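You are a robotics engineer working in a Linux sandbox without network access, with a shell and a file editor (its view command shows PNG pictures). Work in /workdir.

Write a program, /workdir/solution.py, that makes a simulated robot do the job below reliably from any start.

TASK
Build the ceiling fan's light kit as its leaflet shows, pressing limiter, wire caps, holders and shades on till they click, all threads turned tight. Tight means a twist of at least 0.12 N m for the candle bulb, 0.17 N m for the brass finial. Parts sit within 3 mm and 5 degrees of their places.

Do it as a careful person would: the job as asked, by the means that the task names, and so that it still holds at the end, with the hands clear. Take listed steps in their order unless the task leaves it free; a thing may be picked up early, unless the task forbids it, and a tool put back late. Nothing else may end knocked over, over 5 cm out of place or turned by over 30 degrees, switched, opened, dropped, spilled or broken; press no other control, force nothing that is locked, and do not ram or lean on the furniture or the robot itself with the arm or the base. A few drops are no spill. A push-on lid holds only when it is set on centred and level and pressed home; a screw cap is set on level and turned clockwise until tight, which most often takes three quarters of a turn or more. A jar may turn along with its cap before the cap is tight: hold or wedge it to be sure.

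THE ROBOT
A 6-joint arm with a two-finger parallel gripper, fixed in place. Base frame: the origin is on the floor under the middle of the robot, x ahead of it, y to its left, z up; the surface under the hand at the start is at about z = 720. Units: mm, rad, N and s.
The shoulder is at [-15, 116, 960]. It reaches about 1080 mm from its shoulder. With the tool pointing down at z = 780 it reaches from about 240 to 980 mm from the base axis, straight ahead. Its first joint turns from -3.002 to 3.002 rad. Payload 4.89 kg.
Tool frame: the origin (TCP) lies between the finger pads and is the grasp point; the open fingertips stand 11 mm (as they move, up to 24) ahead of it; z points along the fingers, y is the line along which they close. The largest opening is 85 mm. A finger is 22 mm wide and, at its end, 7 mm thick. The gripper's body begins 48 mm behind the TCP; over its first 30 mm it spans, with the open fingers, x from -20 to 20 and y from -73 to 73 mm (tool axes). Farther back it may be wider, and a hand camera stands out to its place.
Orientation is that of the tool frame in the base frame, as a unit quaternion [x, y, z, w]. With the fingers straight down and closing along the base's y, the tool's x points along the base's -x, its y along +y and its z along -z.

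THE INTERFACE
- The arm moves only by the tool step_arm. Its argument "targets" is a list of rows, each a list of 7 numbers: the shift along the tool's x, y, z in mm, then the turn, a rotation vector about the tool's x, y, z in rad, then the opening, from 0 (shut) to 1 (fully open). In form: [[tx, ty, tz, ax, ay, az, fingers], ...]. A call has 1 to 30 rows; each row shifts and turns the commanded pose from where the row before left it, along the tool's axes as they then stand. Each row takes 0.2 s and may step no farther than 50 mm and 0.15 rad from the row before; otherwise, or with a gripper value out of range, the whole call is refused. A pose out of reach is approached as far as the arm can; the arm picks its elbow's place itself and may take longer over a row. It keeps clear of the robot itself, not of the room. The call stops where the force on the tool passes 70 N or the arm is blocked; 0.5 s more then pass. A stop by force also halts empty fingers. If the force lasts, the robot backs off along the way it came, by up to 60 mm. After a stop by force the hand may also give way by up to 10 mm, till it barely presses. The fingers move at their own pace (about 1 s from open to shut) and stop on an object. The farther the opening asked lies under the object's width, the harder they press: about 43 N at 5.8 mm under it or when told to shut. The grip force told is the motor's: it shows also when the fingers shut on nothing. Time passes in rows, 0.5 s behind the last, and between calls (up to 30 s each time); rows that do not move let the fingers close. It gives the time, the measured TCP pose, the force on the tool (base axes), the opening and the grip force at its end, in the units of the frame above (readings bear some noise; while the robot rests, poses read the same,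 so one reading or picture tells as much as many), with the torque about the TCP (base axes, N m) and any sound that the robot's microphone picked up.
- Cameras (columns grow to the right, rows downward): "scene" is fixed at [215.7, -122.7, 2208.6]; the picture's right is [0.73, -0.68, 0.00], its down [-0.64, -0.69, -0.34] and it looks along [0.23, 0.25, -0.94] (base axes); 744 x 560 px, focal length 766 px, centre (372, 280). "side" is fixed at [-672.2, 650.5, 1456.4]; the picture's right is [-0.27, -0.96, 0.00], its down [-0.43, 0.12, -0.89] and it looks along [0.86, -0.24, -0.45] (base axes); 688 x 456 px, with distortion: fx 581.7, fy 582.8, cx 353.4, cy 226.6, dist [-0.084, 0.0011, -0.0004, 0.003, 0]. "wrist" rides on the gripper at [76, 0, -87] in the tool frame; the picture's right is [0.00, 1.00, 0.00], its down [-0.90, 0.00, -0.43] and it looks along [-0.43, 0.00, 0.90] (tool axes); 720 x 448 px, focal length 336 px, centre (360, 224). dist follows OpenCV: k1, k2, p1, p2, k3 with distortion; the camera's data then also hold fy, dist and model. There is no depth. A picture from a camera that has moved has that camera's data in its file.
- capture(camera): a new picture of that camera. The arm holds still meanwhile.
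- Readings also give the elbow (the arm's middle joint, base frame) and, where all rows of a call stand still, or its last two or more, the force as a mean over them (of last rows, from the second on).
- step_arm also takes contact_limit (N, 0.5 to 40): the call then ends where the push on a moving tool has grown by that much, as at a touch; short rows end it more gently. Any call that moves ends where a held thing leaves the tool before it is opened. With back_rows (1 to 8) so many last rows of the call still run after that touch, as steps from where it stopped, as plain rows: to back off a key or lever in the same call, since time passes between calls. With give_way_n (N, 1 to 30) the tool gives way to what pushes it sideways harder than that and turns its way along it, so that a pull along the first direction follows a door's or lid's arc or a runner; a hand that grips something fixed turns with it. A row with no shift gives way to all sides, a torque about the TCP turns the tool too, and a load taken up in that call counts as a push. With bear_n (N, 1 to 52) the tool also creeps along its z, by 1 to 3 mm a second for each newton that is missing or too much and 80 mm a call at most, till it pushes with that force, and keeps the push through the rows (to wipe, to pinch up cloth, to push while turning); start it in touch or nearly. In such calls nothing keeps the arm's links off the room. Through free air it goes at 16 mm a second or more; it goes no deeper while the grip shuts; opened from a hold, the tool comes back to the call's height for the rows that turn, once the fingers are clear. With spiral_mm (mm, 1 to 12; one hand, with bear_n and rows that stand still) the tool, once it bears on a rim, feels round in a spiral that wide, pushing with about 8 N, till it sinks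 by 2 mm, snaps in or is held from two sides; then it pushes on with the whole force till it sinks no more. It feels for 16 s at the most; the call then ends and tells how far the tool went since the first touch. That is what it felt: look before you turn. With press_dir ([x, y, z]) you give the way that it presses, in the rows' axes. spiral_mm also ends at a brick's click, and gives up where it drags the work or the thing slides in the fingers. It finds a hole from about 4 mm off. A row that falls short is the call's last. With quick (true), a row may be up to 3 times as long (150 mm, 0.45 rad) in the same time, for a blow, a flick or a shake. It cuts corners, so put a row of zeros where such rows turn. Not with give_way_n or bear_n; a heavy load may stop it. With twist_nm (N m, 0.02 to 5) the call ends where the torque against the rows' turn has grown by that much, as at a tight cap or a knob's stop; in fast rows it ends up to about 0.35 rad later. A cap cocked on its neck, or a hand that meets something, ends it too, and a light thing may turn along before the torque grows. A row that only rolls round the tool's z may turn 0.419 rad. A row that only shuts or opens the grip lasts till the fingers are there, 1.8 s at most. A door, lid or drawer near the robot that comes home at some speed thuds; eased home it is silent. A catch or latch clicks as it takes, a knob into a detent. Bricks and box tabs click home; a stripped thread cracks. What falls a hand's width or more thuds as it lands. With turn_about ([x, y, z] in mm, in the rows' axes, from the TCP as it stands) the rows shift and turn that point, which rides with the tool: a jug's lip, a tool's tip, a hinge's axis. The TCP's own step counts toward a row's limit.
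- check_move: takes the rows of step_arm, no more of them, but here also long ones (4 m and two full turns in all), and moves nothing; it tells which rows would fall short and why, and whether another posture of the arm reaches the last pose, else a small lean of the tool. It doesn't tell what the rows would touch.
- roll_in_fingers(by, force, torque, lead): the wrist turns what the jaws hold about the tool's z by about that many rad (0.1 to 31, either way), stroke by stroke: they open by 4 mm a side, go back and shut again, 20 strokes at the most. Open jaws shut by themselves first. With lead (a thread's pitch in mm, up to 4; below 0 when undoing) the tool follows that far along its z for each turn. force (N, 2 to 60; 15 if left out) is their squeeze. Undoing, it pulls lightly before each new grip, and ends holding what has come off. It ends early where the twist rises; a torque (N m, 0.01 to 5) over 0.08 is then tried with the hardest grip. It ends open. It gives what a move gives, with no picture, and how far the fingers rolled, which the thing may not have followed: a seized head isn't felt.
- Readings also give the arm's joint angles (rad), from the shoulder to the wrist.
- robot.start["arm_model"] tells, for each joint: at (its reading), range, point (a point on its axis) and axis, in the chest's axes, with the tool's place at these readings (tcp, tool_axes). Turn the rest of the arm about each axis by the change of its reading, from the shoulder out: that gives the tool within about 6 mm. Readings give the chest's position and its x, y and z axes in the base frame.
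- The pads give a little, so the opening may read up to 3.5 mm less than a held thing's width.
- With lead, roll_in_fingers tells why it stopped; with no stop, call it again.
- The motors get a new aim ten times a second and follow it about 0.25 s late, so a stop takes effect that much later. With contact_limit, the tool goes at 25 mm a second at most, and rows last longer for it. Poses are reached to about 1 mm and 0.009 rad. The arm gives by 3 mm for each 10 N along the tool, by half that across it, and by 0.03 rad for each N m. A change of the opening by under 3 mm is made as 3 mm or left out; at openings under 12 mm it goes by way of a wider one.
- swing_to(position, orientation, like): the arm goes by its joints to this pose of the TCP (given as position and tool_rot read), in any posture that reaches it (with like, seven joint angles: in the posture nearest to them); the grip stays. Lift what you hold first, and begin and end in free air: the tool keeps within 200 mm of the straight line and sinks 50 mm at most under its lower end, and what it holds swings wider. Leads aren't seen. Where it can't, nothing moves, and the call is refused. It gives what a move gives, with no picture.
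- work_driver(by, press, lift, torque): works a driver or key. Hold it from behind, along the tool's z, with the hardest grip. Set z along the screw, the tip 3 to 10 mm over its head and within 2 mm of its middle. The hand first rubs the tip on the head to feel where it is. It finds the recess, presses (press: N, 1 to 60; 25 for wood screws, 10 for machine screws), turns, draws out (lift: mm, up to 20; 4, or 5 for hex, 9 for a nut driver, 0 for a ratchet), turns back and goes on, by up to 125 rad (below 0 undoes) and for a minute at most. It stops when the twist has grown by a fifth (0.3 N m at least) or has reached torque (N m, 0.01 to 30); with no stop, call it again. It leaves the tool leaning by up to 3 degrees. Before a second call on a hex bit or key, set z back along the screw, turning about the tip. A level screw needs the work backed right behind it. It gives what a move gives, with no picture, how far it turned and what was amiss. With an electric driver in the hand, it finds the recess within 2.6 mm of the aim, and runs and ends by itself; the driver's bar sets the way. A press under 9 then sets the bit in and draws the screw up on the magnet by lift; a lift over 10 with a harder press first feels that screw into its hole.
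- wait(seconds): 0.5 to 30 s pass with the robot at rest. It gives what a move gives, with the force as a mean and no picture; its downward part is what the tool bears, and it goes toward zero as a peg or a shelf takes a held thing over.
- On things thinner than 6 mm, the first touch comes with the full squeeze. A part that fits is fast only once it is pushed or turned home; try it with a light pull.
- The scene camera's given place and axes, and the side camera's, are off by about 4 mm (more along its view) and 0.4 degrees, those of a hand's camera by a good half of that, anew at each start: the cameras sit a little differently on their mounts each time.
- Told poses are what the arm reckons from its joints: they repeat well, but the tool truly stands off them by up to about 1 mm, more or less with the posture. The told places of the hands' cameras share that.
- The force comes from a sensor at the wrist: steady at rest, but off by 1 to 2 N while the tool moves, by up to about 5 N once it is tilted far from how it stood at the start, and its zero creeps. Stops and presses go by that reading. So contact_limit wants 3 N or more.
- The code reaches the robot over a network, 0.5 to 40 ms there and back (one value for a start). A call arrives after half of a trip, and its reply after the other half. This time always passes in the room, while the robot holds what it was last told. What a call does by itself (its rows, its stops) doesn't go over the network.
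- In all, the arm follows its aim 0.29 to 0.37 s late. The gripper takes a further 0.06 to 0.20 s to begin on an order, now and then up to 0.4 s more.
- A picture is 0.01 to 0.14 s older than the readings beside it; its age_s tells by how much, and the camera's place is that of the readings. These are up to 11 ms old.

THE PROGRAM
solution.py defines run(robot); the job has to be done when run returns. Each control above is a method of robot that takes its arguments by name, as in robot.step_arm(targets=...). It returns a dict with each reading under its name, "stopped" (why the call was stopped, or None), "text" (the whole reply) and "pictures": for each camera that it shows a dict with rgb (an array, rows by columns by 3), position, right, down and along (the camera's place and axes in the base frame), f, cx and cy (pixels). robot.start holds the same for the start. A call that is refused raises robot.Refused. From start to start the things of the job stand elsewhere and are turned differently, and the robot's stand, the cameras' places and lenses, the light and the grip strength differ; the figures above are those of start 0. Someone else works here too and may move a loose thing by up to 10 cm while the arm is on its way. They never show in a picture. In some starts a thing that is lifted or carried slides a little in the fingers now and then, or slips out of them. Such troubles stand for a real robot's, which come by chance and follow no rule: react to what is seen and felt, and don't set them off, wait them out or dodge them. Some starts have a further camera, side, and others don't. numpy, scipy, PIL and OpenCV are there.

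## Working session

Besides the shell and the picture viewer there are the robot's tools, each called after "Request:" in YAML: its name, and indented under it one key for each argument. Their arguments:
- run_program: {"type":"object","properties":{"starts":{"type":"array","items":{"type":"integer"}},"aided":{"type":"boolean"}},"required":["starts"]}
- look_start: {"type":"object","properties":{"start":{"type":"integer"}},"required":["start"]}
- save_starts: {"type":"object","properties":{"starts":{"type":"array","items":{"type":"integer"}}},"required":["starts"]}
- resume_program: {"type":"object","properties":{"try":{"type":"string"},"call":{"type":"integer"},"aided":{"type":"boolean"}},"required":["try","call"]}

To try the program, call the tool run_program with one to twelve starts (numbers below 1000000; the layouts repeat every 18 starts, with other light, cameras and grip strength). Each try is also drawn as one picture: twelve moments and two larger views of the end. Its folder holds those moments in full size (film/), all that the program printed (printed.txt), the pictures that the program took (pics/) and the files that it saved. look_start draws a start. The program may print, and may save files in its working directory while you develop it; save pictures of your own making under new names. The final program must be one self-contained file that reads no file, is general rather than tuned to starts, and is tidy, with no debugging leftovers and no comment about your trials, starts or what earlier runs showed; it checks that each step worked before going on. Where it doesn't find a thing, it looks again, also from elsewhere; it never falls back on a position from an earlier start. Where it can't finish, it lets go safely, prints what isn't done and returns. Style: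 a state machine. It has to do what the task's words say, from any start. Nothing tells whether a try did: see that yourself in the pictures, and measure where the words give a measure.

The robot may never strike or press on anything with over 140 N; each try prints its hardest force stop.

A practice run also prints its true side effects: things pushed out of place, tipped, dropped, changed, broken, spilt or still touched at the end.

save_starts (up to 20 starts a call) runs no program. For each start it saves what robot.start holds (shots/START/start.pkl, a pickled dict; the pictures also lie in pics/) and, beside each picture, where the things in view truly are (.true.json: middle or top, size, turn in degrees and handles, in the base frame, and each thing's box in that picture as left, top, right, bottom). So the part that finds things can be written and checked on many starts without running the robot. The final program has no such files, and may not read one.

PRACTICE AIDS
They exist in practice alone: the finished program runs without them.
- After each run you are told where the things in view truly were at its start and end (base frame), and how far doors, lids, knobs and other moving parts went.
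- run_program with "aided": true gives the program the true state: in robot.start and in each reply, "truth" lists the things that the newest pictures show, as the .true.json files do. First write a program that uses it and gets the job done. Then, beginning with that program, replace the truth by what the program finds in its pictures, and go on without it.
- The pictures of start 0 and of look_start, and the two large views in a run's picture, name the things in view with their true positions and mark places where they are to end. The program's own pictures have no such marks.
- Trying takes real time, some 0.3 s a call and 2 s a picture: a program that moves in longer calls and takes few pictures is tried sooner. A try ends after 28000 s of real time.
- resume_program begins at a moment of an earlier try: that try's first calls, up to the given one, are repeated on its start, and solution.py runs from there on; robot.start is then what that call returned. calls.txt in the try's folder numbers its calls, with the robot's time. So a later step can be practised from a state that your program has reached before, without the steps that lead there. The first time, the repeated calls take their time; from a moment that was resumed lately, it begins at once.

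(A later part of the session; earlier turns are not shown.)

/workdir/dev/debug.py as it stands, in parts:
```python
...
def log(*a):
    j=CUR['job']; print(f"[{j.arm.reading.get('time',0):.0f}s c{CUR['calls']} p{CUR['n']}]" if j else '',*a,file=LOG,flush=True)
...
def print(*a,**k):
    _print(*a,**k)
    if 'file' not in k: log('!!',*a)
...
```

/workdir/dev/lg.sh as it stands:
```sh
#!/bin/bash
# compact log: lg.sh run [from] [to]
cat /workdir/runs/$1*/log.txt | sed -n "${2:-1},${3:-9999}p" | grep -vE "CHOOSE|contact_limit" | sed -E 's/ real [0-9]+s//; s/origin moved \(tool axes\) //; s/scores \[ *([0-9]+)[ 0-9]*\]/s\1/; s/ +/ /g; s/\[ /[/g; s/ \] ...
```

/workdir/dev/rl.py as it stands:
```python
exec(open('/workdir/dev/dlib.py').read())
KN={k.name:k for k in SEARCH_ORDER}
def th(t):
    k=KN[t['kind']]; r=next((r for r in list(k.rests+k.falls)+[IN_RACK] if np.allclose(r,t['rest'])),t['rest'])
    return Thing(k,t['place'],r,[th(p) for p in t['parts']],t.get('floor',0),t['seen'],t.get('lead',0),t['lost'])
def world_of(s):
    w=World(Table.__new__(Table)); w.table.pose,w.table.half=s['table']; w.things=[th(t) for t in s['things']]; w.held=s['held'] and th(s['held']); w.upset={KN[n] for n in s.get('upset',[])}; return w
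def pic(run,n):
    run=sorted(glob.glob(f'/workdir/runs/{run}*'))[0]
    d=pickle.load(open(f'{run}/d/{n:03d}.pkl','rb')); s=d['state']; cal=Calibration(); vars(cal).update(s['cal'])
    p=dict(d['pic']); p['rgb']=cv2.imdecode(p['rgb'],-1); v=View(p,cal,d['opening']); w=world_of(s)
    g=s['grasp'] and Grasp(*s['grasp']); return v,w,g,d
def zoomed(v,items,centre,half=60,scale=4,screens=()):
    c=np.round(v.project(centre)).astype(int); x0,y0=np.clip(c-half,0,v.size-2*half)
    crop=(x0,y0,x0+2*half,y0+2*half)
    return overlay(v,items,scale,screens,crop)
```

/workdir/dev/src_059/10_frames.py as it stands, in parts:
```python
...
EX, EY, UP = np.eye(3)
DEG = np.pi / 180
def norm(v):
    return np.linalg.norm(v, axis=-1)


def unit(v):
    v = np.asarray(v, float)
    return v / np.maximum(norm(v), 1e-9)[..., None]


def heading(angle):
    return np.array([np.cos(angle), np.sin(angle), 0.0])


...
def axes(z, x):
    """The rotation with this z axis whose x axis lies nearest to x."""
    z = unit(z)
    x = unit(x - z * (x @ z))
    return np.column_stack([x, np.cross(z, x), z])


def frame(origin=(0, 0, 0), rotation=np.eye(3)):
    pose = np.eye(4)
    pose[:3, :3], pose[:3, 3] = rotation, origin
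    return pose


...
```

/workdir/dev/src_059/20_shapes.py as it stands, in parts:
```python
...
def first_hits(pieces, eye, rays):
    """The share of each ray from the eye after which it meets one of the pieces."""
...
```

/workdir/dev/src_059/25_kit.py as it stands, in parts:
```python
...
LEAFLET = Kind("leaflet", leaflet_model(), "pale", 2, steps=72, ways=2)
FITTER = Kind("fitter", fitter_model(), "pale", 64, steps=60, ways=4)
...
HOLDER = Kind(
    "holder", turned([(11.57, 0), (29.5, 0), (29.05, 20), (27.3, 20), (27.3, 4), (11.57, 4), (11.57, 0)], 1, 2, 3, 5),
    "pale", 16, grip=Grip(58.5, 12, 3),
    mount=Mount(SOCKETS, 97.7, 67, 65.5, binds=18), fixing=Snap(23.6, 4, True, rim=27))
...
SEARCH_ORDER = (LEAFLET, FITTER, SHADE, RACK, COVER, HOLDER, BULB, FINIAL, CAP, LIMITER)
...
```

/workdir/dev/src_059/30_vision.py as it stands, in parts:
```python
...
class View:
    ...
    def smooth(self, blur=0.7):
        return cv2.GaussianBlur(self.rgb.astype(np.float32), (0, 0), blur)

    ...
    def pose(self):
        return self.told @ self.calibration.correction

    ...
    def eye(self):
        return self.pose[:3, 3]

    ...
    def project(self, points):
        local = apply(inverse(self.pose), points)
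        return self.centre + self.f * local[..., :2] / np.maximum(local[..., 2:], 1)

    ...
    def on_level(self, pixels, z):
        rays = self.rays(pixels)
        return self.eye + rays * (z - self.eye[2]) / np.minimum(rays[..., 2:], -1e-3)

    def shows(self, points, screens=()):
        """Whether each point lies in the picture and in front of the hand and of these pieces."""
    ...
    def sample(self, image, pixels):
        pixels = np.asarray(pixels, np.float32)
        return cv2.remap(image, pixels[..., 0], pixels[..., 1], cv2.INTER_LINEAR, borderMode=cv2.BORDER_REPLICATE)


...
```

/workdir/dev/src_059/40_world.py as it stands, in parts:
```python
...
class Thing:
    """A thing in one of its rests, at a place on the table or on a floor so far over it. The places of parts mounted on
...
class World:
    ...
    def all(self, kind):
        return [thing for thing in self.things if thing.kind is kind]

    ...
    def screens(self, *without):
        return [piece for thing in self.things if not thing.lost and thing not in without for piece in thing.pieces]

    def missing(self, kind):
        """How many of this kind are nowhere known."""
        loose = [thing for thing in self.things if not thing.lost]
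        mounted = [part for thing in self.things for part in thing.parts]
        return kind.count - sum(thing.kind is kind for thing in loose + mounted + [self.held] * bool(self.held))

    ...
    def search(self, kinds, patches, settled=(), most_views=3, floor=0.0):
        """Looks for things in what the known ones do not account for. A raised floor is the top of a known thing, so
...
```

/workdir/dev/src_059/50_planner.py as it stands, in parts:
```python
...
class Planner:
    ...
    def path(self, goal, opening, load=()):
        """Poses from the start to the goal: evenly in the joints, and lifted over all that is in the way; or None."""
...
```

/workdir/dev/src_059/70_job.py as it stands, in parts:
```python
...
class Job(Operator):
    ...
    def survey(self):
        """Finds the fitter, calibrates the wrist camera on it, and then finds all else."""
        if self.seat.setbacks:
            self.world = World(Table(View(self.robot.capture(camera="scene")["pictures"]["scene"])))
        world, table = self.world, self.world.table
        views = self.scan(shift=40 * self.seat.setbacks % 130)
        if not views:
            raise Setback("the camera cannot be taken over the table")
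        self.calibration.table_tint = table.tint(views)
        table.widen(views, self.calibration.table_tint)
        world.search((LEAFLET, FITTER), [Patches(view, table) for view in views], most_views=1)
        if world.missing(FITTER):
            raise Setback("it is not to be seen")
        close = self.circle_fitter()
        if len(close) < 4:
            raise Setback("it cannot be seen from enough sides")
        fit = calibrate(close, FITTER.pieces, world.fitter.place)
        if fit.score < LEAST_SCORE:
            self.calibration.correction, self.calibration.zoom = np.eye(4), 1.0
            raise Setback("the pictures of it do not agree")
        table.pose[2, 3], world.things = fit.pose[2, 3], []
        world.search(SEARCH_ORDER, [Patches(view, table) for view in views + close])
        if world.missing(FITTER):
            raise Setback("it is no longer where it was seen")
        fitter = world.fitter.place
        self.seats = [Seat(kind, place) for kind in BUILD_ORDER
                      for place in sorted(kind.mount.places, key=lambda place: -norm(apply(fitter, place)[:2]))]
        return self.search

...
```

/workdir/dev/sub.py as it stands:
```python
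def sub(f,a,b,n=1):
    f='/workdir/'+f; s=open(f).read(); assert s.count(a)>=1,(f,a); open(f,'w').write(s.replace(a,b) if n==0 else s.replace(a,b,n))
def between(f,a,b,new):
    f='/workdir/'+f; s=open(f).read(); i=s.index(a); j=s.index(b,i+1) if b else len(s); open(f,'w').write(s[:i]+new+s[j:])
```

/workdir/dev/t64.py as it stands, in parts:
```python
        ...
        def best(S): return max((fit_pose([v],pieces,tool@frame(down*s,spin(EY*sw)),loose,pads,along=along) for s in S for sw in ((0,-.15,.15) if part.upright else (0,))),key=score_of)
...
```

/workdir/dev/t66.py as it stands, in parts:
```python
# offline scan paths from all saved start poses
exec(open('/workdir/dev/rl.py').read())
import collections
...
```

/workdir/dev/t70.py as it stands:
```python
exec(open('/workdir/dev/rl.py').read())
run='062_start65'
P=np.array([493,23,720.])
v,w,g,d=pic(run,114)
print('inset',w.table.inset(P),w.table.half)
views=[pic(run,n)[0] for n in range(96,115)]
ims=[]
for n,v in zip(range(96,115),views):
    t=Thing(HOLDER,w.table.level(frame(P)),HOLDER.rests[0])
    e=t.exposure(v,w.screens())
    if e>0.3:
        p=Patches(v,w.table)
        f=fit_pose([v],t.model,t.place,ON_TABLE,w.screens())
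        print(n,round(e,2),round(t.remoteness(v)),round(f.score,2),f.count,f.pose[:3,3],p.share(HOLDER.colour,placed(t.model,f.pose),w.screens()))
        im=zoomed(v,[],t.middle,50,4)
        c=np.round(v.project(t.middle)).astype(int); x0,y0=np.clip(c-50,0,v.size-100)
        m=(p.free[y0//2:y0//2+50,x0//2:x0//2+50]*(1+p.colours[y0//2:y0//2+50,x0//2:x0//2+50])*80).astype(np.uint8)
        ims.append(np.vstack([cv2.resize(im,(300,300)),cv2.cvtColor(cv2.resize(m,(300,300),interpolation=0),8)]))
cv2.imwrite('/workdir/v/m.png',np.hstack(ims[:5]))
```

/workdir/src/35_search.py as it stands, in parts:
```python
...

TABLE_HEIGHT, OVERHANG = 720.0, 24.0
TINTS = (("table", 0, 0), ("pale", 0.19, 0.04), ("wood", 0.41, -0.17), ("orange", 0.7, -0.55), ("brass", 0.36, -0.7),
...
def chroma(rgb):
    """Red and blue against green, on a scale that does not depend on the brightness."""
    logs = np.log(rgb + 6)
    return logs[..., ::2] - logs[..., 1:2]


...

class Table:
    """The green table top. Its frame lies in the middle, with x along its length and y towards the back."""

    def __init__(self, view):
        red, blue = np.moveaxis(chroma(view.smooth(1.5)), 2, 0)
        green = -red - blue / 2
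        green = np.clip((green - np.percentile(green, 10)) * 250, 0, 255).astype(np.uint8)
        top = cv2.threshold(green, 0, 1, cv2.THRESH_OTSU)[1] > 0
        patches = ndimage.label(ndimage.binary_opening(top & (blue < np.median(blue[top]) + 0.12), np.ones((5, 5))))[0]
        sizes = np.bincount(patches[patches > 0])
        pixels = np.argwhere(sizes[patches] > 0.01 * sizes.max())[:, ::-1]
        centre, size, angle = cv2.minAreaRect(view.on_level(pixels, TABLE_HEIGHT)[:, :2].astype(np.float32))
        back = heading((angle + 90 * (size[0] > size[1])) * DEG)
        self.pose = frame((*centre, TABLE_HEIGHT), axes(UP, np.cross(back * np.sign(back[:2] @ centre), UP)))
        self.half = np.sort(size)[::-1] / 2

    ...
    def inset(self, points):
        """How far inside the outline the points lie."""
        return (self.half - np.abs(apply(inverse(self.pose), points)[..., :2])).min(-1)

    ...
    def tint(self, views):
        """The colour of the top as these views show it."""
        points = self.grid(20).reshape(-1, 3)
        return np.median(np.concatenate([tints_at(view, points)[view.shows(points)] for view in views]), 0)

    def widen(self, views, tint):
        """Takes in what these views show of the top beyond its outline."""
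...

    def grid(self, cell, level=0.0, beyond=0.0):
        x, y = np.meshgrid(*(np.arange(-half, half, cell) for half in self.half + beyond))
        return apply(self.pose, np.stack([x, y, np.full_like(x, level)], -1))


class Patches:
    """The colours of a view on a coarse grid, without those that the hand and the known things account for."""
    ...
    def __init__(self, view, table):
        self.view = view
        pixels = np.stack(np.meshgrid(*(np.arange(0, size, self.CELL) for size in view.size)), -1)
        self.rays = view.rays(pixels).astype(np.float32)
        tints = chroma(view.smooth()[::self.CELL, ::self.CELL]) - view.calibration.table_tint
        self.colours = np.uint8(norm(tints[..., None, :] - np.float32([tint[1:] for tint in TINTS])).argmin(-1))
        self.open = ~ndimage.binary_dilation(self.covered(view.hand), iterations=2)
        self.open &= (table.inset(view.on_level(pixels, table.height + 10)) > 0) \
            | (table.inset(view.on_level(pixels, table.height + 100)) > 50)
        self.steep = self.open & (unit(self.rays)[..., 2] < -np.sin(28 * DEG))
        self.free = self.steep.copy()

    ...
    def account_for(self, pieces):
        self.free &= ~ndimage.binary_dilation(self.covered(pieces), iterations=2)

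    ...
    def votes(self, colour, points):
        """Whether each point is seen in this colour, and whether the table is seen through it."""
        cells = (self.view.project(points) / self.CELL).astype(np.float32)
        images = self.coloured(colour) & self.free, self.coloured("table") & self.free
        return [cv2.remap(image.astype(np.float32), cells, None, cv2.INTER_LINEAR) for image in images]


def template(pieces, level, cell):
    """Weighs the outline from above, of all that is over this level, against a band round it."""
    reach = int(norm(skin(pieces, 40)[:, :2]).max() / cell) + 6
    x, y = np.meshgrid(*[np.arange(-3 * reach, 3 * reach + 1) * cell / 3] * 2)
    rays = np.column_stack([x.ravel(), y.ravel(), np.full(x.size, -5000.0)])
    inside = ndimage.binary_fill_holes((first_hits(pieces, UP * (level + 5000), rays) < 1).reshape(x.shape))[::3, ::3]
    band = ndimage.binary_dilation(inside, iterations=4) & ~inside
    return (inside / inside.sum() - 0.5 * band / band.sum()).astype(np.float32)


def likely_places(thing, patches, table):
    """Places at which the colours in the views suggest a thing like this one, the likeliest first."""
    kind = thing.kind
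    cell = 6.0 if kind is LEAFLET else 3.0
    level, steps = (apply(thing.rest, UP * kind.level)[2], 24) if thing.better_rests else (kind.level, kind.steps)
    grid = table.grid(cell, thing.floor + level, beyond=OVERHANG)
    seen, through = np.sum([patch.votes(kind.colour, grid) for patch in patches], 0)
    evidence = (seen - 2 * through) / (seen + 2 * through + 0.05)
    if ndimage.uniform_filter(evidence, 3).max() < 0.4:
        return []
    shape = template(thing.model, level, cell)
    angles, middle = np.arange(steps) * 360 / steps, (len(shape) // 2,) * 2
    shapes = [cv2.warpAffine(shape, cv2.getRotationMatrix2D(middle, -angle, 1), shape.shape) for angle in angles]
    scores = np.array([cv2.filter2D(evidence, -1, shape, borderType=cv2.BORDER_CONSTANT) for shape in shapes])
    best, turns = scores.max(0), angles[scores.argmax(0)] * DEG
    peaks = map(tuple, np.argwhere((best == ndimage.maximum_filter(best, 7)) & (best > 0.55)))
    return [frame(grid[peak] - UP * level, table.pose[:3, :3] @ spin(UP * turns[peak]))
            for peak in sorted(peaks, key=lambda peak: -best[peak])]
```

```bash
cd /workdir && python3 - <<'E'
exec(open('dev/sub.py').read())
sub('src/35_search.py','TABLE_HEIGHT, OVERHANG = 720.0, 24.0','TABLE_HEIGHT, OVERHANG = 720.0, 36.0')
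sub('src/35_search.py','beyond=OVERHANG)','beyond=OVERHANG / 3)')
sub('src/35_search.py','table.height + 10)) > 0)','table.height + 10)) > -OVERHANG)')
E
cat > dev/t71.py <<'E'
exec(open('/workdir/dev/rl.py').read())
import inspect
src=open('/workdir/src/35_search.py').read(); src=src[src.index('def likely_places'):].replace("    return [frame(grid","    peaks=list(peaks); SC[:]=sorted([best[p] for p in peaks],reverse=True)\n    return [frame(grid"); SC=[]; exec(src)
run='062_start65'
P=np.array([493,23,720.])
for OVERHANG in (0,24,36):
  for rng in (range(96,106),range(106,115),range(1,11)):
    v,w,g,d=pic(run,114 if rng[0]>1 else 37)
    views=[pic(run,n)[0] for n in rng]
    for q in views: q.calibration=v.calibration
    patches=[Patches(q,w.table) for q in views]
    for p in patches: p.account_for(w.screens())
    L=likely_places(Thing(HOLDER,frame(),HOLDER.rests[0]),patches,w.table)
    print(len(L),[(k,p[:3,3]) for k,p in enumerate(L) if norm(p[:3,3]-P)<40], np.array(SC[:8]))
    t0=time.time(); w.search([HOLDER],patches); print([t.middle for t in w.all(HOLDER)],time.time()-t0)
E
python3 dev/t71.py; cat dev/t66.py | head -30
```

```text
36 [] [0.71 0.71 0.69 0.69 0.69 0.67 0.67 0.66]
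[] 0.2243804931640625
28 [] [0.74 0.72 0.7  0.69 0.69 0.69 0.68 0.68]
[] 0.21934175491333008
41 [] [0.71 0.7  0.7  0.68 0.68 0.67 0.65 0.65]
[array([614.91,   6.46, 731.1 ]), array([ 880.26, -189.58,  730.88]), array([648.04, -99.96, 731.  ])] 0.22577595710754395
45 [(44, array([495.95,  23.47, 720.98]))] [0.79 0.77 0.77 0.75 0.74 0.73 0.72 0.72]
[] 0.22059059143066406
37 [] [0.77 0.75 0.75 0.74 0.74 0.74 0.73 0.73]
[] 0.22426962852478027
54 [] [0.78 0.77 0.77 0.74 0.74 0.72 0.72 0.72]
[array([614.91,   6.46, 731.1 ]), array([ 880.26, -189.58,  730.88]), array([648.04, -99.96, 731.  ])] 0.21776843070983887
47 [(46, array([494.54,  23.47, 720.98]))] [0.82 0.82 0.79 0.77 0.76 0.75 0.75 0.75]
[] 0.2241191864013672
54 [] [0.79 0.76 0.76 0.76 0.74 0.74 0.73 0.73]
[] 0.2039940357208252
47 [(46, array([494.54,  23.47, 720.98]))] [0.81 0.8  0.8  0.77 0.76 0.76 0.76 0.76]
[array([614.91,   6.46, 731.1 ]), array([ 880.26, -189.58,  730.88]), array([648.04, -99.96, 731.  ])] 0.21077322959899902
# offline scan paths from all saved start poses
exec(open('/workdir/dev/rl.py').read())
import collections
C=collections.Counter()
for s in sorted(int(s.split('/')[-1]) for s in glob.glob('/workdir/shots/*')):
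    class R: start=pickle.load(open(f'/workdir/shots/{s}/start.pkl','rb'))
    j=Job(R)
    def rt(poses,rest=1):
        if poses: j.arm.aim=j.arm.pose=poses[-1]
    j.run_through=rt; j.picture=lambda:1
    n=len(j.scan(0)); C[n]+=1
    if n<7: print(s,n)
print(C)
```

```bash
cd /workdir && python3 dev/t70.py; cat >> dev/t71.py <<'E'
w.things=[t for t in w.things if t.kind is not HOLDER]
patches=[Patches(q,w.table) for q in views]
for p in patches: p.account_for(w.screens())
L=likely_places(Thing(HOLDER,frame(),HOLDER.rests[0]),patches,w.table); print(np.array(SC[:8]))
grid=w.table.grid(3,16,40)
seen,through=np.sum([p.votes('pale',grid) for p in patches],0); ev=(seen-2*through)/(seen+2*through+.05)
cv2.imwrite('v/n.png',cv2.resize(np.uint8(ev*127+128),None,fx=2,fy=2))
E
python3 dev/t71.py | tail -1
```

```text
inset -7.423239785132182 [706.73 363.43]
97 1.0 661 0.61 105 [492.18  24.05 720.91] 0.8732970027247956
98 1.0 455 0.69 126 [492.09  24.14 721.02] 0.9474671669793621
[1.04 1.04 0.95 0.81 0.8  0.8  0.77 0.76]
```

View /workdir/v/n.png

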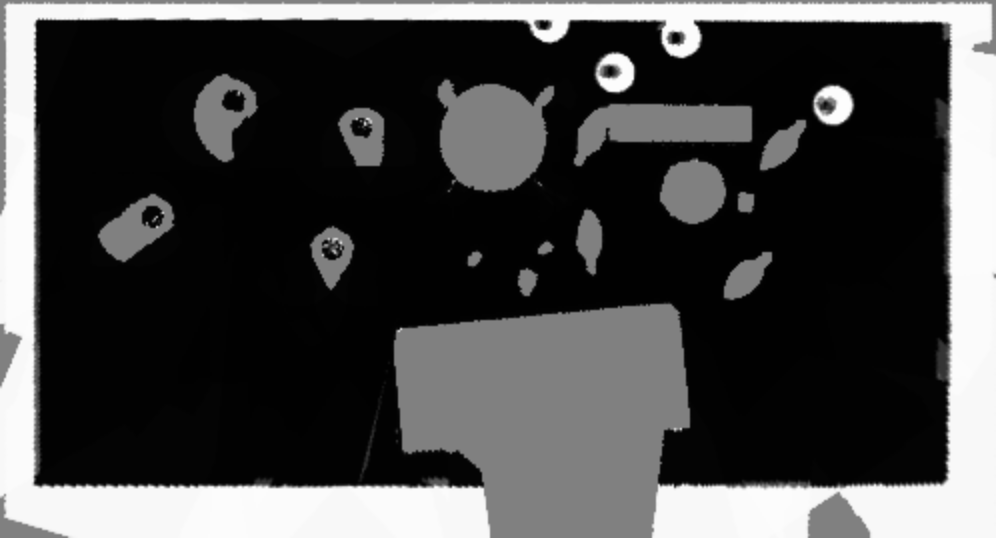

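```bash
cd /workdir && sed -n 1,110p src/30_vision.py; grep -n "tints_at" src/*.py
```

```text
# ---------------------------------------------------------------------------------------------- vision

def camera_pose(picture):
    return frame(picture["position"], axes(picture["along"], np.array(picture["right"], float)))


class Calibration:
    """How the wrist camera sits on the tool: as the robot tells it, and the correction found in the pictures."""

    def __init__(self):
        self.told_mounts = []
        self.correction = np.eye(4)
        self.zoom = 1.0
        self.table_tint = np.zeros(2, np.float32)

    def note(self, tool, picture):
        self.told_mounts.append(inverse(tool) @ camera_pose(picture))

    @property
    def told_mount(self):
        mean = np.mean(self.told_mounts, 0)
        return frame(mean[:3, 3], axes(mean[:3, 2], mean[:3, 0]))

    @property
    def mount(self):
        return self.told_mount @ self.correction


class View:
    """A picture with the place it was taken from, and the pieces of the hand that are in its way."""

    SLOPE_UNIT = np.float32(1 / 8000)

    def __init__(self, picture, calibration=None, opening=None):
        self.rgb = np.ascontiguousarray(picture["rgb"])
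        self.focal, self.centre = picture["f"], np.array([picture["cx"], picture["cy"]]) - 0.5
        if np.any(picture.get("dist", 0)):
            lens = np.array([[self.focal, 0, self.centre[0]], [0, picture["fy"], self.centre[1]], [0, 0, 1]])
            plain = np.array([[self.focal, 0, self.centre[0]], [0, self.focal, self.centre[1]], [0, 0, 1]])
            self.rgb = cv2.undistort(self.rgb, lens, np.array(picture["dist"], float), None, plain)
        self.size = np.array(self.rgb.shape[1::-1])
        self.told, self.calibration = camera_pose(picture), calibration or Calibration()
        self.hand = [] if opening is None else placed(finger_model(opening), self.tool)
        smooth = self.smooth()
        level = (cv2.blur(smooth.mean(2), (5, 5))[..., None] + 25) * self.SLOPE_UNIT
        self.slopes = [np.round(cv2.Scharr(smooth, -1, dx, 1 - dx, scale=1 / 32) / level).astype(np.int16)
                       for dx in (1, 0)]

    def smooth(self, blur=0.7):
        return cv2.GaussianBlur(self.rgb.astype(np.float32), (0, 0), blur)

    @property
    def pose(self):
        return self.told @ self.calibration.correction

    @property
    def eye(self):
        return self.pose[:3, 3]

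    @property
    def f(self):
        return self.focal * self.calibration.zoom

    @property
    def tool(self):
        return self.told @ inverse(self.calibration.told_mount)

    def project(self, points):
        local = apply(inverse(self.pose), points)
        return self.centre + self.f * local[..., :2] / np.maximum(local[..., 2:], 1)

    def rays(self, pixels):
        flat = (np.asarray(pixels, float) - self.centre) / self.f
        return np.concatenate([flat, np.ones_like(flat[..., :1])], -1) @ self.pose[:3, :3].T

    def on_level(self, pixels, z):
        rays = self.rays(pixels)
        return self.eye + rays * (z - self.eye[2]) / np.minimum(rays[..., 2:], -1e-3)

    def shows(self, points, screens=()):
        """Whether each point lies in the picture and in front of the hand and of these pieces."""
        pixels, rays = self.project(points), points - self.eye
        seen = ((pixels > 3) & (pixels < self.size - 4)).all(1)
        if seen.any():
            shares = first_hits(self.hand + list(screens), self.eye, rays[seen])
            seen[seen] = (1 - shares) * norm(rays[seen]) < 3
        return seen

    def sample(self, image, pixels):
        pixels = np.asarray(pixels, np.float32)
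        return cv2.remap(image, pixels[..., 0], pixels[..., 1], cv2.INTER_LINEAR, borderMode=cv2.BORDER_REPLICATE)


class Trace:
    """The edges of a model that one view shows, as points and tangents in the model's frame."""

    def __init__(self, view, pieces, pose, screens=(), spacing=3.5):
        self.view = view
        points, tangents = [], []
        for piece in pieces:
            if piece.traced:
                eye = apply(inverse(pose @ piece.pose), view.eye)
                on_piece, along = piece.shape.edges(eye, spacing * norm(eye - piece.shape.centre) / view.f)
                points.append(apply(piece.pose, on_piece))
                tangents.append(along @ piece.pose[:3, :3].T)
        points, tangents = np.concatenate(points), np.concatenate(tangents)
        seen = view.shows(apply(pose, points), placed(pieces, pose) + list(screens))
        self.points, self.tangents = points[seen], tangents[seen]
src/35_search.py:16:def tints_at(view, points):
src/35_search.py:51:        return np.median(np.concatenate([tints_at(view, points)[view.shows(points)] for view in views]), 0)
src/35_search.py:57:        green = np.any([(norm(tints_at(view, points) - tint) < 0.07) & (unit(view.eye - points)[:, 2] > 0.5)
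```

```bash
cd /workdir && python3 - <<'E'
exec(open('dev/sub.py').read())
f='src/35_search.py'
sub(f,'TABLE_HEIGHT, OVERHANG = 720.0, 36.0','TABLE_HEIGHT, OVERHANG = 720.0, 30.0')
sub(f,'beyond=OVERHANG / 3)','beyond=6)')
between(f,'def tints_at','class Table','''def tints_on(view, grid):
    """The colours at the points of a grid, and whether the view shows each."""
    shown = view.shows(grid.reshape(-1, 3)).reshape(grid.shape[:2]) & (unit(view.eye - grid)[..., 2] > 0.5)
    return chroma(view.sample(view.smooth(), view.project(grid))), shown


''')
between(f,'        centre, size, angle = cv2.minAreaRect','    @property','''        self.enclose(view.on_level(pixels, TABLE_HEIGHT))

    def enclose(self, points):
        centre, size, angle = cv2.minAreaRect(points[:, :2].astype(np.float32))
        back = heading((angle + 90 * (size[0] > size[1])) * DEG)
        self.pose = frame((*centre, TABLE_HEIGHT), axes(UP, np.cross(back * np.sign(back[:2] @ centre), UP)))
        self.half = np.sort(size)[::-1] / 2

''')
between(f,'        points = self.grid(20).reshape','    def grid','''        return np.median(np.concatenate([tints[shown] for tints, shown in (tints_on(view, self.grid(20))
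                                                                           for view in views)]), 0)

    def refine(self, views, tint):
        """Fits the outline to what these closer views show of the top."""
        grid = self.grid(5, beyond=400)
        green = np.any([shown & (norm(tints - tint) < 0.07) for tints, shown in (tints_on(view, grid)
                                                                                 for view in views)], 0)
        green, sure = ndimage.binary_opening(green, np.ones((9, 9))), self.inset(grid) > 25
        self.enclose(grid[ndimage.binary_propagation(sure, mask=green | sure)])

''')
between(f,'    inside = ndimage.binary_fill_holes','def likely_places','''    hits = first_hits(pieces, UP * (level + 5000), rays).reshape(x.shape)
    outline = ndimage.binary_fill_holes(hits < 1)[::3, ::3]
    inside, band = outline & np.isfinite(hits[::3, ::3]), ndimage.binary_dilation(outline, iterations=4) & ~outline
    return (inside / inside.sum() - 0.5 * band / band.sum()).astype(np.float32)


''')
sub('src/70_job.py','table.widen(','table.refine(')
E
cat > dev/t72.py <<'E'
# replay surveys of logged runs: table outline + things found
import sys
if sys.argv[1]=='old':
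    exec(open('/workdir/dev/rl.py').read().replace("exec(open('/workdir/dev/dlib.py').read())","exec(open('/workdir/dev/dlib.py').read().replace('/workdir/src/','/workdir/dev/src_059/'))"))
    Table.refine=Table.widen
else: exec(open('/workdir/dev/rl.py').read())
import re
for run in sys.argv[2:]:
    run=os.path.basename(run)
    L=open(f'/workdir/runs/{run}/log.txt').read()
    m=re.search(r'p(\d+)\] SEARCH',L)
    if not m or L[:m.start()].count('SURVEY')>1 or not os.path.exists(f'/workdir/runs/{run}/d/001.pkl'): continue
    n=int(m.group(1)); t0=time.time()
    v0,w,_,_=pic(run,1); v1,w1,_,_=pic(run,n+1)
    views=[pic(run,k)[0] for k in range(1,n+1)]
    cal=v1.calibration; corr,zoom=cal.correction,cal.zoom; cal.correction,cal.zoom=np.eye(4),1.0
    for v in views: v.calibration=cal
    ns=next(k for k in range(1,n+1) if pic(run,k)[1].things)-1
    t=w.table; h0=t.half.copy(); tint0=cal.table_tint
    cal.table_tint=t.tint(views[:ns]); t1=time.time(); t.refine(views[:ns],cal.table_tint); t1=time.time()-t1
    w.search((LEAFLET, FITTER), [Patches(view, t) for view in views[:ns]], most_views=1); first=[x.kind.name[0] for x in w.things]; w.things=[]
    cal.correction,cal.zoom=corr,zoom; t.pose[2,3]=w1.table.height
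    w.search(SEARCH_ORDER,[Patches(v,t) for v in views])
    print(run,ns,np.round(h0),np.round(t.half),first,{k.name:w.missing(k) for k in SEARCH_ORDER if w.missing(k)},'lost',[x.kind.name for x in w.things if x.lost],'least inset',sorted((round(t.inset(x.middle)),x.kind.name) for x in w.things)[0],round(t1,1),round(time.time()-t0),flush=True)
E
ls -d runs/0{45,46,48,49,57,58,62}_* | wc -l; (python3 dev/t72.py new runs/0{62,58,57,49,48}_* > /tmp/new.txt 2>&1 &) ; timeout 560 python3 dev/t72.py old runs/0{62,58,57,49,48}_* > /tmp/old.txt 2>&1; cat /tmp/new.txt; cut -d' ' -f1,7- /tmp/old.txt | grep -v "{} lost \[\]"
```

```text
56
062_start500009 8 [629. 359.] [695. 355.] ['l', 'f'] {} lost [] least inset (29, 'bulb') 0.5 6
062_start59 8 [694. 360.] [692. 355.] ['l', 'f'] {} lost [] least inset (30, 'bulb') 0.4 6
062_start64 9 [701. 361.] [692. 358.] ['l', 'f'] {'wire cap': 1} lost [] least inset (5, 'finial') 0.7 7
062_start65 10 [707. 363.] [695. 358.] ['l', 'f'] {} lost [] least inset (3, 'holder') 0.6 7
062_start66 10 [699. 362.] [695. 354.] ['l', 'f'] {} lost [] least inset (33, 'limiter') 0.7 7
062_start67 10 [703. 364.] [695. 358.] ['l', 'f'] {} lost [] least inset (34, 'holder') 0.3 7
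062_start68 10 [705. 364.] [695. 357.] ['l', 'f'] {} lost [] least inset (44, 'wire cap') 0.6 7
062_start69 10 [701. 362.] [693. 354.] ['l', 'f'] {} lost [] least inset (36, 'holder') 0.8 7
058_start56 8 [651. 359.] [698. 358.] ['l', 'f'] {'shade': 1} lost [] least inset (18, 'wire cap') 0.3 7
058_start57 10 [697. 360.] [695. 358.] ['l', 'f'] {} lost [] least inset (41, 'finial') 0.5 7
058_start58 8 [699. 365.] [690. 352.] ['l', 'f'] {} lost [] least inset (26, 'finial') 0.8 7
058_start60 10 [701. 364.] [695. 358.] ['l', 'f'] {} lost [] least inset (66, 'holder') 0.3 7
058_start61 10 [698. 360.] [695. 358.] ['l', 'f'] {} lost [] least inset (52, 'shade') 0.4 7
058_start62 10 [696. 361.] [692. 352.] ['l', 'f'] {} lost [] least inset (14, 'wire cap') 0.9 7
058_start63 10 [686. 361.] [695. 358.] ['l', 'f'] {} lost [] least inset (30, 'bulb') 0.5 7
057_start48 10 [702. 363.] [700. 360.] ['l', 'f'] {} lost [] least inset (34, 'limiter') 0.6 7
057_start49 10 [703. 361.] [692. 355.] ['l', 'f'] {} lost [] least inset (33, 'holder') 0.5 7
057_start50 9 [698. 361.] [698. 359.] ['l', 'f'] {} lost [] least inset (42, 'wire cap') 0.3 7
057_start51 10 [701. 362.] [692. 355.] ['l', 'f'] {} lost [] least inset (33, 'holder') 0.6 7
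057_start52 10 [703. 361.] [700. 358.] ['l', 'f'] {} lost [] least inset (24, 'finial') 0.6 7
057_start53 10 [701. 361.] [696. 356.] ['l', 'f'] {} lost [] least inset (43, 'finial') 0.7 7
057_start54 10 [694. 358.] [692. 355.] ['l', 'f'] {} lost [] least inset (13, 'holder') 0.5 7
049_start39 9 [700. 359.] [692. 355.] ['l', 'f'] {} lost [] least inset (41, 'finial') 0.4 7
049_start40 9 [700. 362.] [695. 355.] ['l', 'f'] {} lost [] least inset (25, 'finial') 0.3 6
049_start41 8 [703. 362.] [702. 362.] ['l', 'f'] {} lost [] least inset (33, 'bulb') 0.4 6
049_start42 9 [705. 362.] [698. 359.] ['l', 'f'] {} lost [] least inset (69, 'holder') 0.3 7
049_start44 10 [697. 362.] [692. 352.] ['l', 'f'] {} lost [] least inset (15, 'wire cap') 0.5 6
049_start45 10 [698. 361.] [692. 358.] ['l', 'f'] {} lost [] least inset (38, 'bulb') 0.3 7
049_start46 9 [701. 366.] [700. 359.] ['l', 'f'] {} lost [] least inset (1, 'finial') 0.5 7
049_start47 9 [698. 359.] [696. 356.] ['l', 'f'] {} lost [] least inset (4, 'holder') 0.5 7
048_start28 9 [713. 367.] [699. 359.] ['l', 'f'] {} lost [] least inset (6, 'finial') 0.7 7
048_start31 10 [700. 363.] [690. 352.] ['l', 'f'] {} lost [] least inset (34, 'holder') 0.5 7
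048_start34 10 [704. 363.] [695. 355.] ['l', 'f'] {} lost [] least inset (26, 'finial') 0.6 7
048_start35 10 [700. 362.] [695. 355.] ['l', 'f'] {} lost [] least inset (42, 'finial') 0.8 8
048_start36 10 [699. 362.] [698. 360.] ['l', 'f'] {} lost [] least inset (15, 'holder') 0.7 8
048_start37 8 [700. 361.] [692. 358.] ['l', 'f'] {'shade': 1} lost [] least inset (56, 'holder') 0.6 7
062_start64 ['l', 'f'] {'wire cap': 1} lost [] least inset (15, 'finial') 0.0 7
062_start65 ['l', 'f'] {'holder': 1} lost [] least inset (15, 'holder') 0.0 7
062_start67 ['l', 'f'] {'wire cap': 1} lost [] least inset (44, 'holder') 0.1 7
058_start56 ['l', 'f'] {'shade': 1} lost [] least inset (31, 'wire cap') 0.0 7
049_start47 ['l', 'f'] {'holder': 1} lost [] least inset (32, 'holder') 0.0 6
048_start37 ['l', 'f'] {'shade': 1} lost [] least inset (51, 'holder') 0.0 7
048_start38 ['l', 'f'] {'shade': 1} lost [] least inset (32, 'wire cap') 0.0 7
```

```bash
cd /workdir; W=170 dev/lg.sh 062_start64 1 8; echo; W=170 dev/lg.sh 062_start66 | grep -nE "slipped" ; W=170 dev/lg.sh 062_start66 | sed -n '/plan cover/,$p' | head -70
```

```text
c0 p0 SURVEY fitter
c50 p16 SEARCH fitter
c77 p25 NEW wire cap [332. 197.1 727.1]
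c77 p25 plan limiter [994.1 123.7 730.3] handy tilt 0 w 24 lean 14
c77 p25 FETCH limiter
c82 p26 saw limiter [-0.3 -0.2 -0.2 -0.2 0.2 -0.8] score 0.74 n79 
c85 p27 saw limiter [-0.2 -0.4 -0.1 0 0. 0.6] score 0.68 n84 

102:c259 p48 !! cover: the part slipped out of the fingers
c220 p42 plan cover [907.7 349.5 747.7] seat tilt 0 w 24 lean 0
c220 p42 FETCH cover
c223 p43 saw cover [1.3 0.2 -0.3 -0.1 -0.1 -2.8] score 0.76 n274 
c223 p43 plan cover [908.9 349.8 747.4] handy tilt 0 w 24 lean 14
c223 p43 FETCH cover
c225 p44 saw cover [0. 0 -0.2 0. 0.1 0.5] score 0.74 n284 
c228 p45 saw cover [-0.1 -0.1 -0.1 0. 0.1 1.3] score 0.73 n299 
c231 p45 feel short 0.1 F [-0.1, 0.8, 0.8]
c234 p45 CARRY cover
c234 p45 PARK cover
c237 p45 in hand: [0. 0 0.2 0.1 0.2 -0.1] still 0.66 slid 0.66 299 
c241 p46 feel short 1.8 F [-0.7, 0.4, 1.1]
c244 p46 plan cover [812. 390.8 747.8] seat tilt 0 w 24 lean 0
c244 p46 FETCH cover
c246 p47 saw cover [0.3 0.4 0.2 -0.1 -0.2 -2.] score 0.76 n231 
c250 p48 saw cover [0 0 -0.4 0.1 0.2 1.] score 0.73 n286 
c253 p48 feel short -0.1 F [-0.1, 0.1, 0.6]
c256 p48 CARRY cover
c258 p48 {} [656.8, 333.2, 960.3] F [0.2, 0.4, 0.5] o 0.0 stopped in row 11: the held thing left the tool; the commanded pose is now the measured one
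c259 p48 residual [-63.4 -22.1 -9.2 0.2 0. 0.5] goal [593.6 311.2 951.] [0.31, 0.35, 1.65, 2.01, 1.57, 0.57] time: 386.4 | position: [657.0, 333.3, 960.2] | tool_rot: [0.
c259 p48 !! cover: the part slipped out of the fingers
c259 p48 RECOVER cover
c259 p48 SEARCH cover
c262 p49 other bulb moved [697.2 399.8 738.6] [760.4 495.6 738.] score 0.04 n44
c265 p50 other bulb LOST [760.4 495.6 738.] [760.4 495.6 738.] score 0.04 n44
c265 p50 NEW bulb [662.1 581. 738.1]
c270 p51 other bulb LOST [662.1 581. 738.1] [662.1 581. 738.1] 
c270 p51 NEW bulb [758.5 503.5 738.]
c273 p52 other bulb moved [760.4 495.6 738.] [750.4 492.1 738.] score 0.04 n44
c277 p53 other bulb LOST [750.4 492.1 738.] [750.4 492.1 738.] score 0.16 n50
c277 p53 other cover moved [657. 333.3 747.8] [689.7 548.4 762.9] score 0.73 n286
c277 p53 plan cover [689.7 548.4 762.9] handy tilt 21 w 24 lean 21
c277 p53 FETCH cover
c280 p54 saw cover LOST score 0.25 n233 
c280 p54 SEARCH cover
c284 p55 NEW bulb [757.6 504.6 738.]
c287 p56 other cover moved [689.7 548.4 762.9] [689.4 550. 762.9] score 0.25 n233
c287 p56 plan cover [689.4 550. 762.9] handy tilt 21 w 24 lean 21
c287 p56 FETCH cover
c290 p57 saw cover LOST score 0.31 n248 
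c290 p57 SEARCH cover
c301 p60 other leaflet moved [778.2 642.6 847.] [785.9 639.9 850.3] score 0.69 n209
c334 p71 other bulb LOST [757.3 510.1 738.2] [757.3 510.1 738.2] score 0.67 n48
c334 p71 NEW bulb [692.9 555.7 738.1]
c334 p71 other bulb moved [757.3 510.1 738.2] [762.1 494.8 738.] score 0.67 n48
c361 p80 other bulb LOST [760.9 499.3 738.] [760.9 499.3 738.] score 0.37 n40
c361 p80 NEW bulb [687.6 546.3 738.]
c361 p80 other bulb moved [692.9 555.7 738.1] [677.6 558.5 738.1] 
c361 p80 other bulb LOST [677.6 558.5 738.1] [677.6 558.5 738.1] 
c361 p80 NEW bulb [758.6 508.2 738.2]
c361 p80 other cover moved [689.4 550. 762.9] [689.3 550.1 762.9] score 0.31 n248
c361 p80 other bulb moved [758.6 508.2 738.2] [757.3 509. 738.1] 
c361 p80 plan cover [690.2 548.9 762.9] handy tilt 21 w 24 lean 21
c361 p80 FETCH cover
c364 p81 saw cover LOST score 0.20 n256 
c364 p81 SEARCH cover
c370 p83 other cover moved [690.2 548.9 762.9] [682.9 550.6 762.8] score 0.20 n256
c370 p83 plan cover [682.9 550.6 762.8] handy tilt 21 w 24 lean 21
c370 p83 FETCH cover
c373 p84 saw cover [1. 4.5 -0.5 0 0 0.6] score 0.36 n248 
c377 p85 saw cover LOST score 0.28 n282 
c379 p85 SEARCH cover
c385 p87 other cover moved [683.9 555.1 762.4] [683.7 550.3 762.8] score 0.28 n282
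c385 p87 plan cover [683.7 550.3 762.8] handy tilt 21 w 24 lean 21
c385 p87 FETCH cover
c388 p88 saw cover [-0.3 3.9 1.2 -0.4 0.1 -3.6] score 0.35 n248 
c392 p89 saw cover LOST score 0.29 n281 
c394 p89 SEARCH cover
c400 p91 other cover moved [683.5 554.5 764.] [683.2 550.4 762.8] score 0.29 n281
c400 p91 plan cover [683.2 550.4 762.8] handy tilt 21 w 24 lean 21
```

View /workdir/runs/062_start66/film.png

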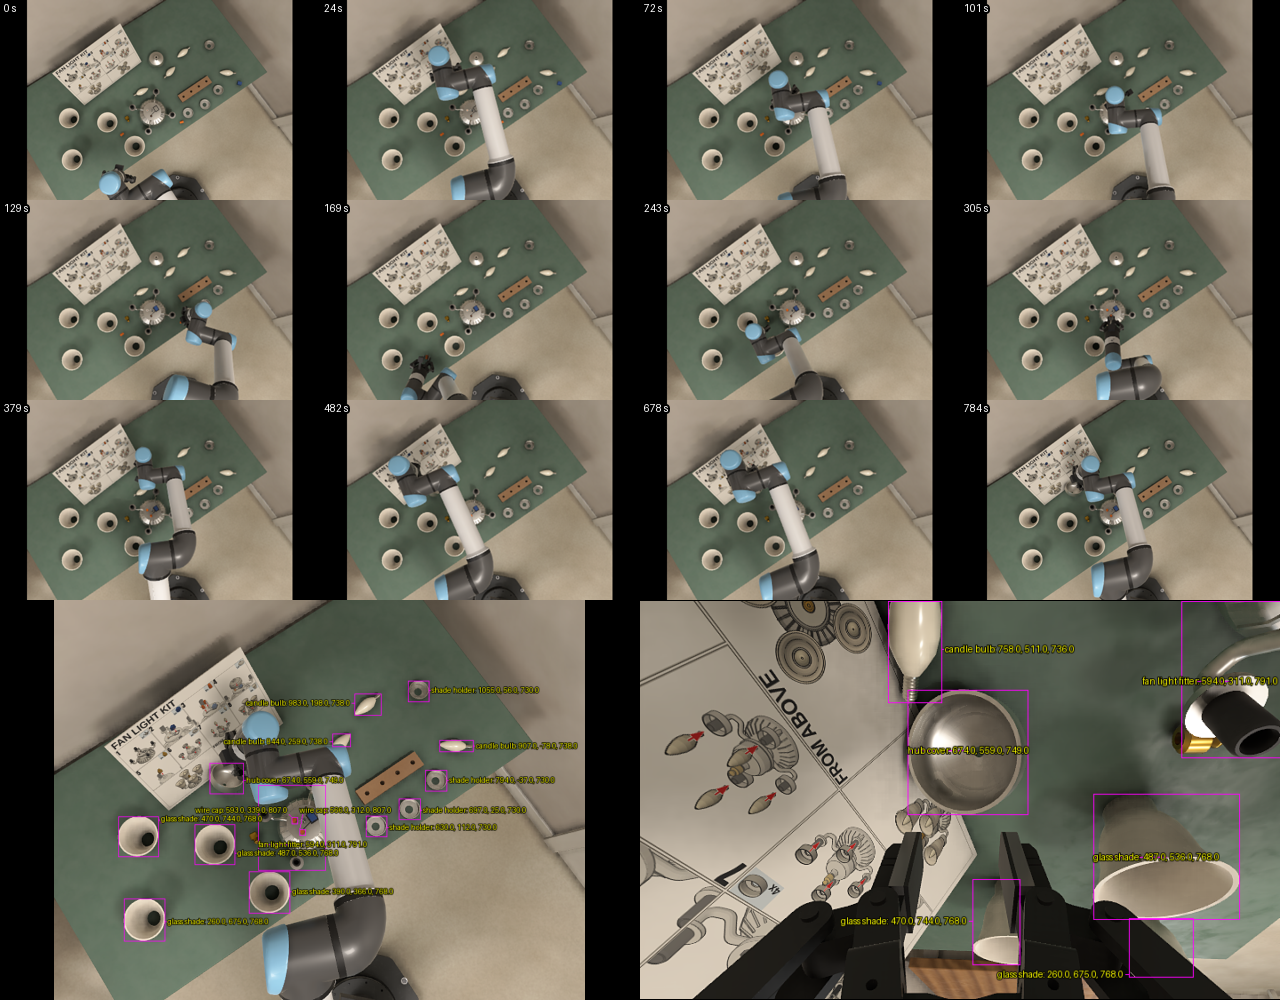

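```bash
cd /workdir && W=150 dev/lg.sh 062_start500009 | sed -n '/slipped/,$p' | grep -vE "saw fitter|in hand|FETCH|CARRY|RECOVER" | head -64; ls runs/062_start500009/d | tail -1
```

```text
c132 p29 !! wire cap: the part slipped out of the fingers
c134 p29 SEARCH wire cap
c137 p30 SNAP wire cap
c140 p31 part off home [-0.1 -0.2 3.3] tilt 0.1 2 0.61 54 
c146 p32 feel short 6.0 F [-0.3, 0.2, 1.1]
c147 p32 {'bear_n': 24} [556.1, 253.3, 845.0] F [-0.3, -4.0, 25.0] o 0.0 
c148 p32 {'bear_n': 32} [556.6, 252.6, 844.9] F [-1.2, -6.0, 31.7] o 0.0 
c149 p32 {'bear_n': 39} [557.0, 248.9, 843.2] F [-1.7, -15.8, 36.9] o 0.0 
c150 p32 {'bear_n': 45} [557.2, 248.2, 842.4] F [-0.9, -19.0, 42.5] o 0.0 
c151 p32 {'bear_n': 50} [557.3, 248.2, 842.0] F [-2.7, -17.1, 49.2] o 0.0 
c154 p32 !! wire cap: it did not click
c156 p32 SNAP wire cap
c159 p33 part off home [0.3 0. 0.9] tilt 0.4 2 0.8 53 
c165 p34 feel short 5.8 F [-0.4, 0.0, 0.6]
c166 p34 {'bear_n': 24} [553.9, 254.4, 841.5] F [-3.8, -1.7, 24.2] o 0.0 heard: snap
c169 p34 CHECK wire cap
c174 p35 part off home [-0.1 0.2 0.9] tilt 0.6 2 0.85 34 
c174 p35 !! wire cap: no wire cap can be taken
c174 p35 !! wire cap: no wire cap can be taken
c174 p35 !! wire cap: no wire cap can be taken
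c174 p35 !! wire cap: no wire cap can be taken
c174 p35 !! wire cap: no wire cap can be taken
c174 p35 !! wire cap: no wire cap can be taken
c174 p35 !! wire cap: no wire cap can be taken
c174 p35 !! wire cap: no wire cap can be taken
c174 p35 !! wire cap: no wire cap can be taken
c174 p35 GIVE_UP wire cap
c174 p35 !! Not done: wire cap, cover, finial, holder, holder, holder, holder, bulb, bulb, bulb, bulb, shade, shade, shade, shade
c174 p35 END real 629
035.pkl
```

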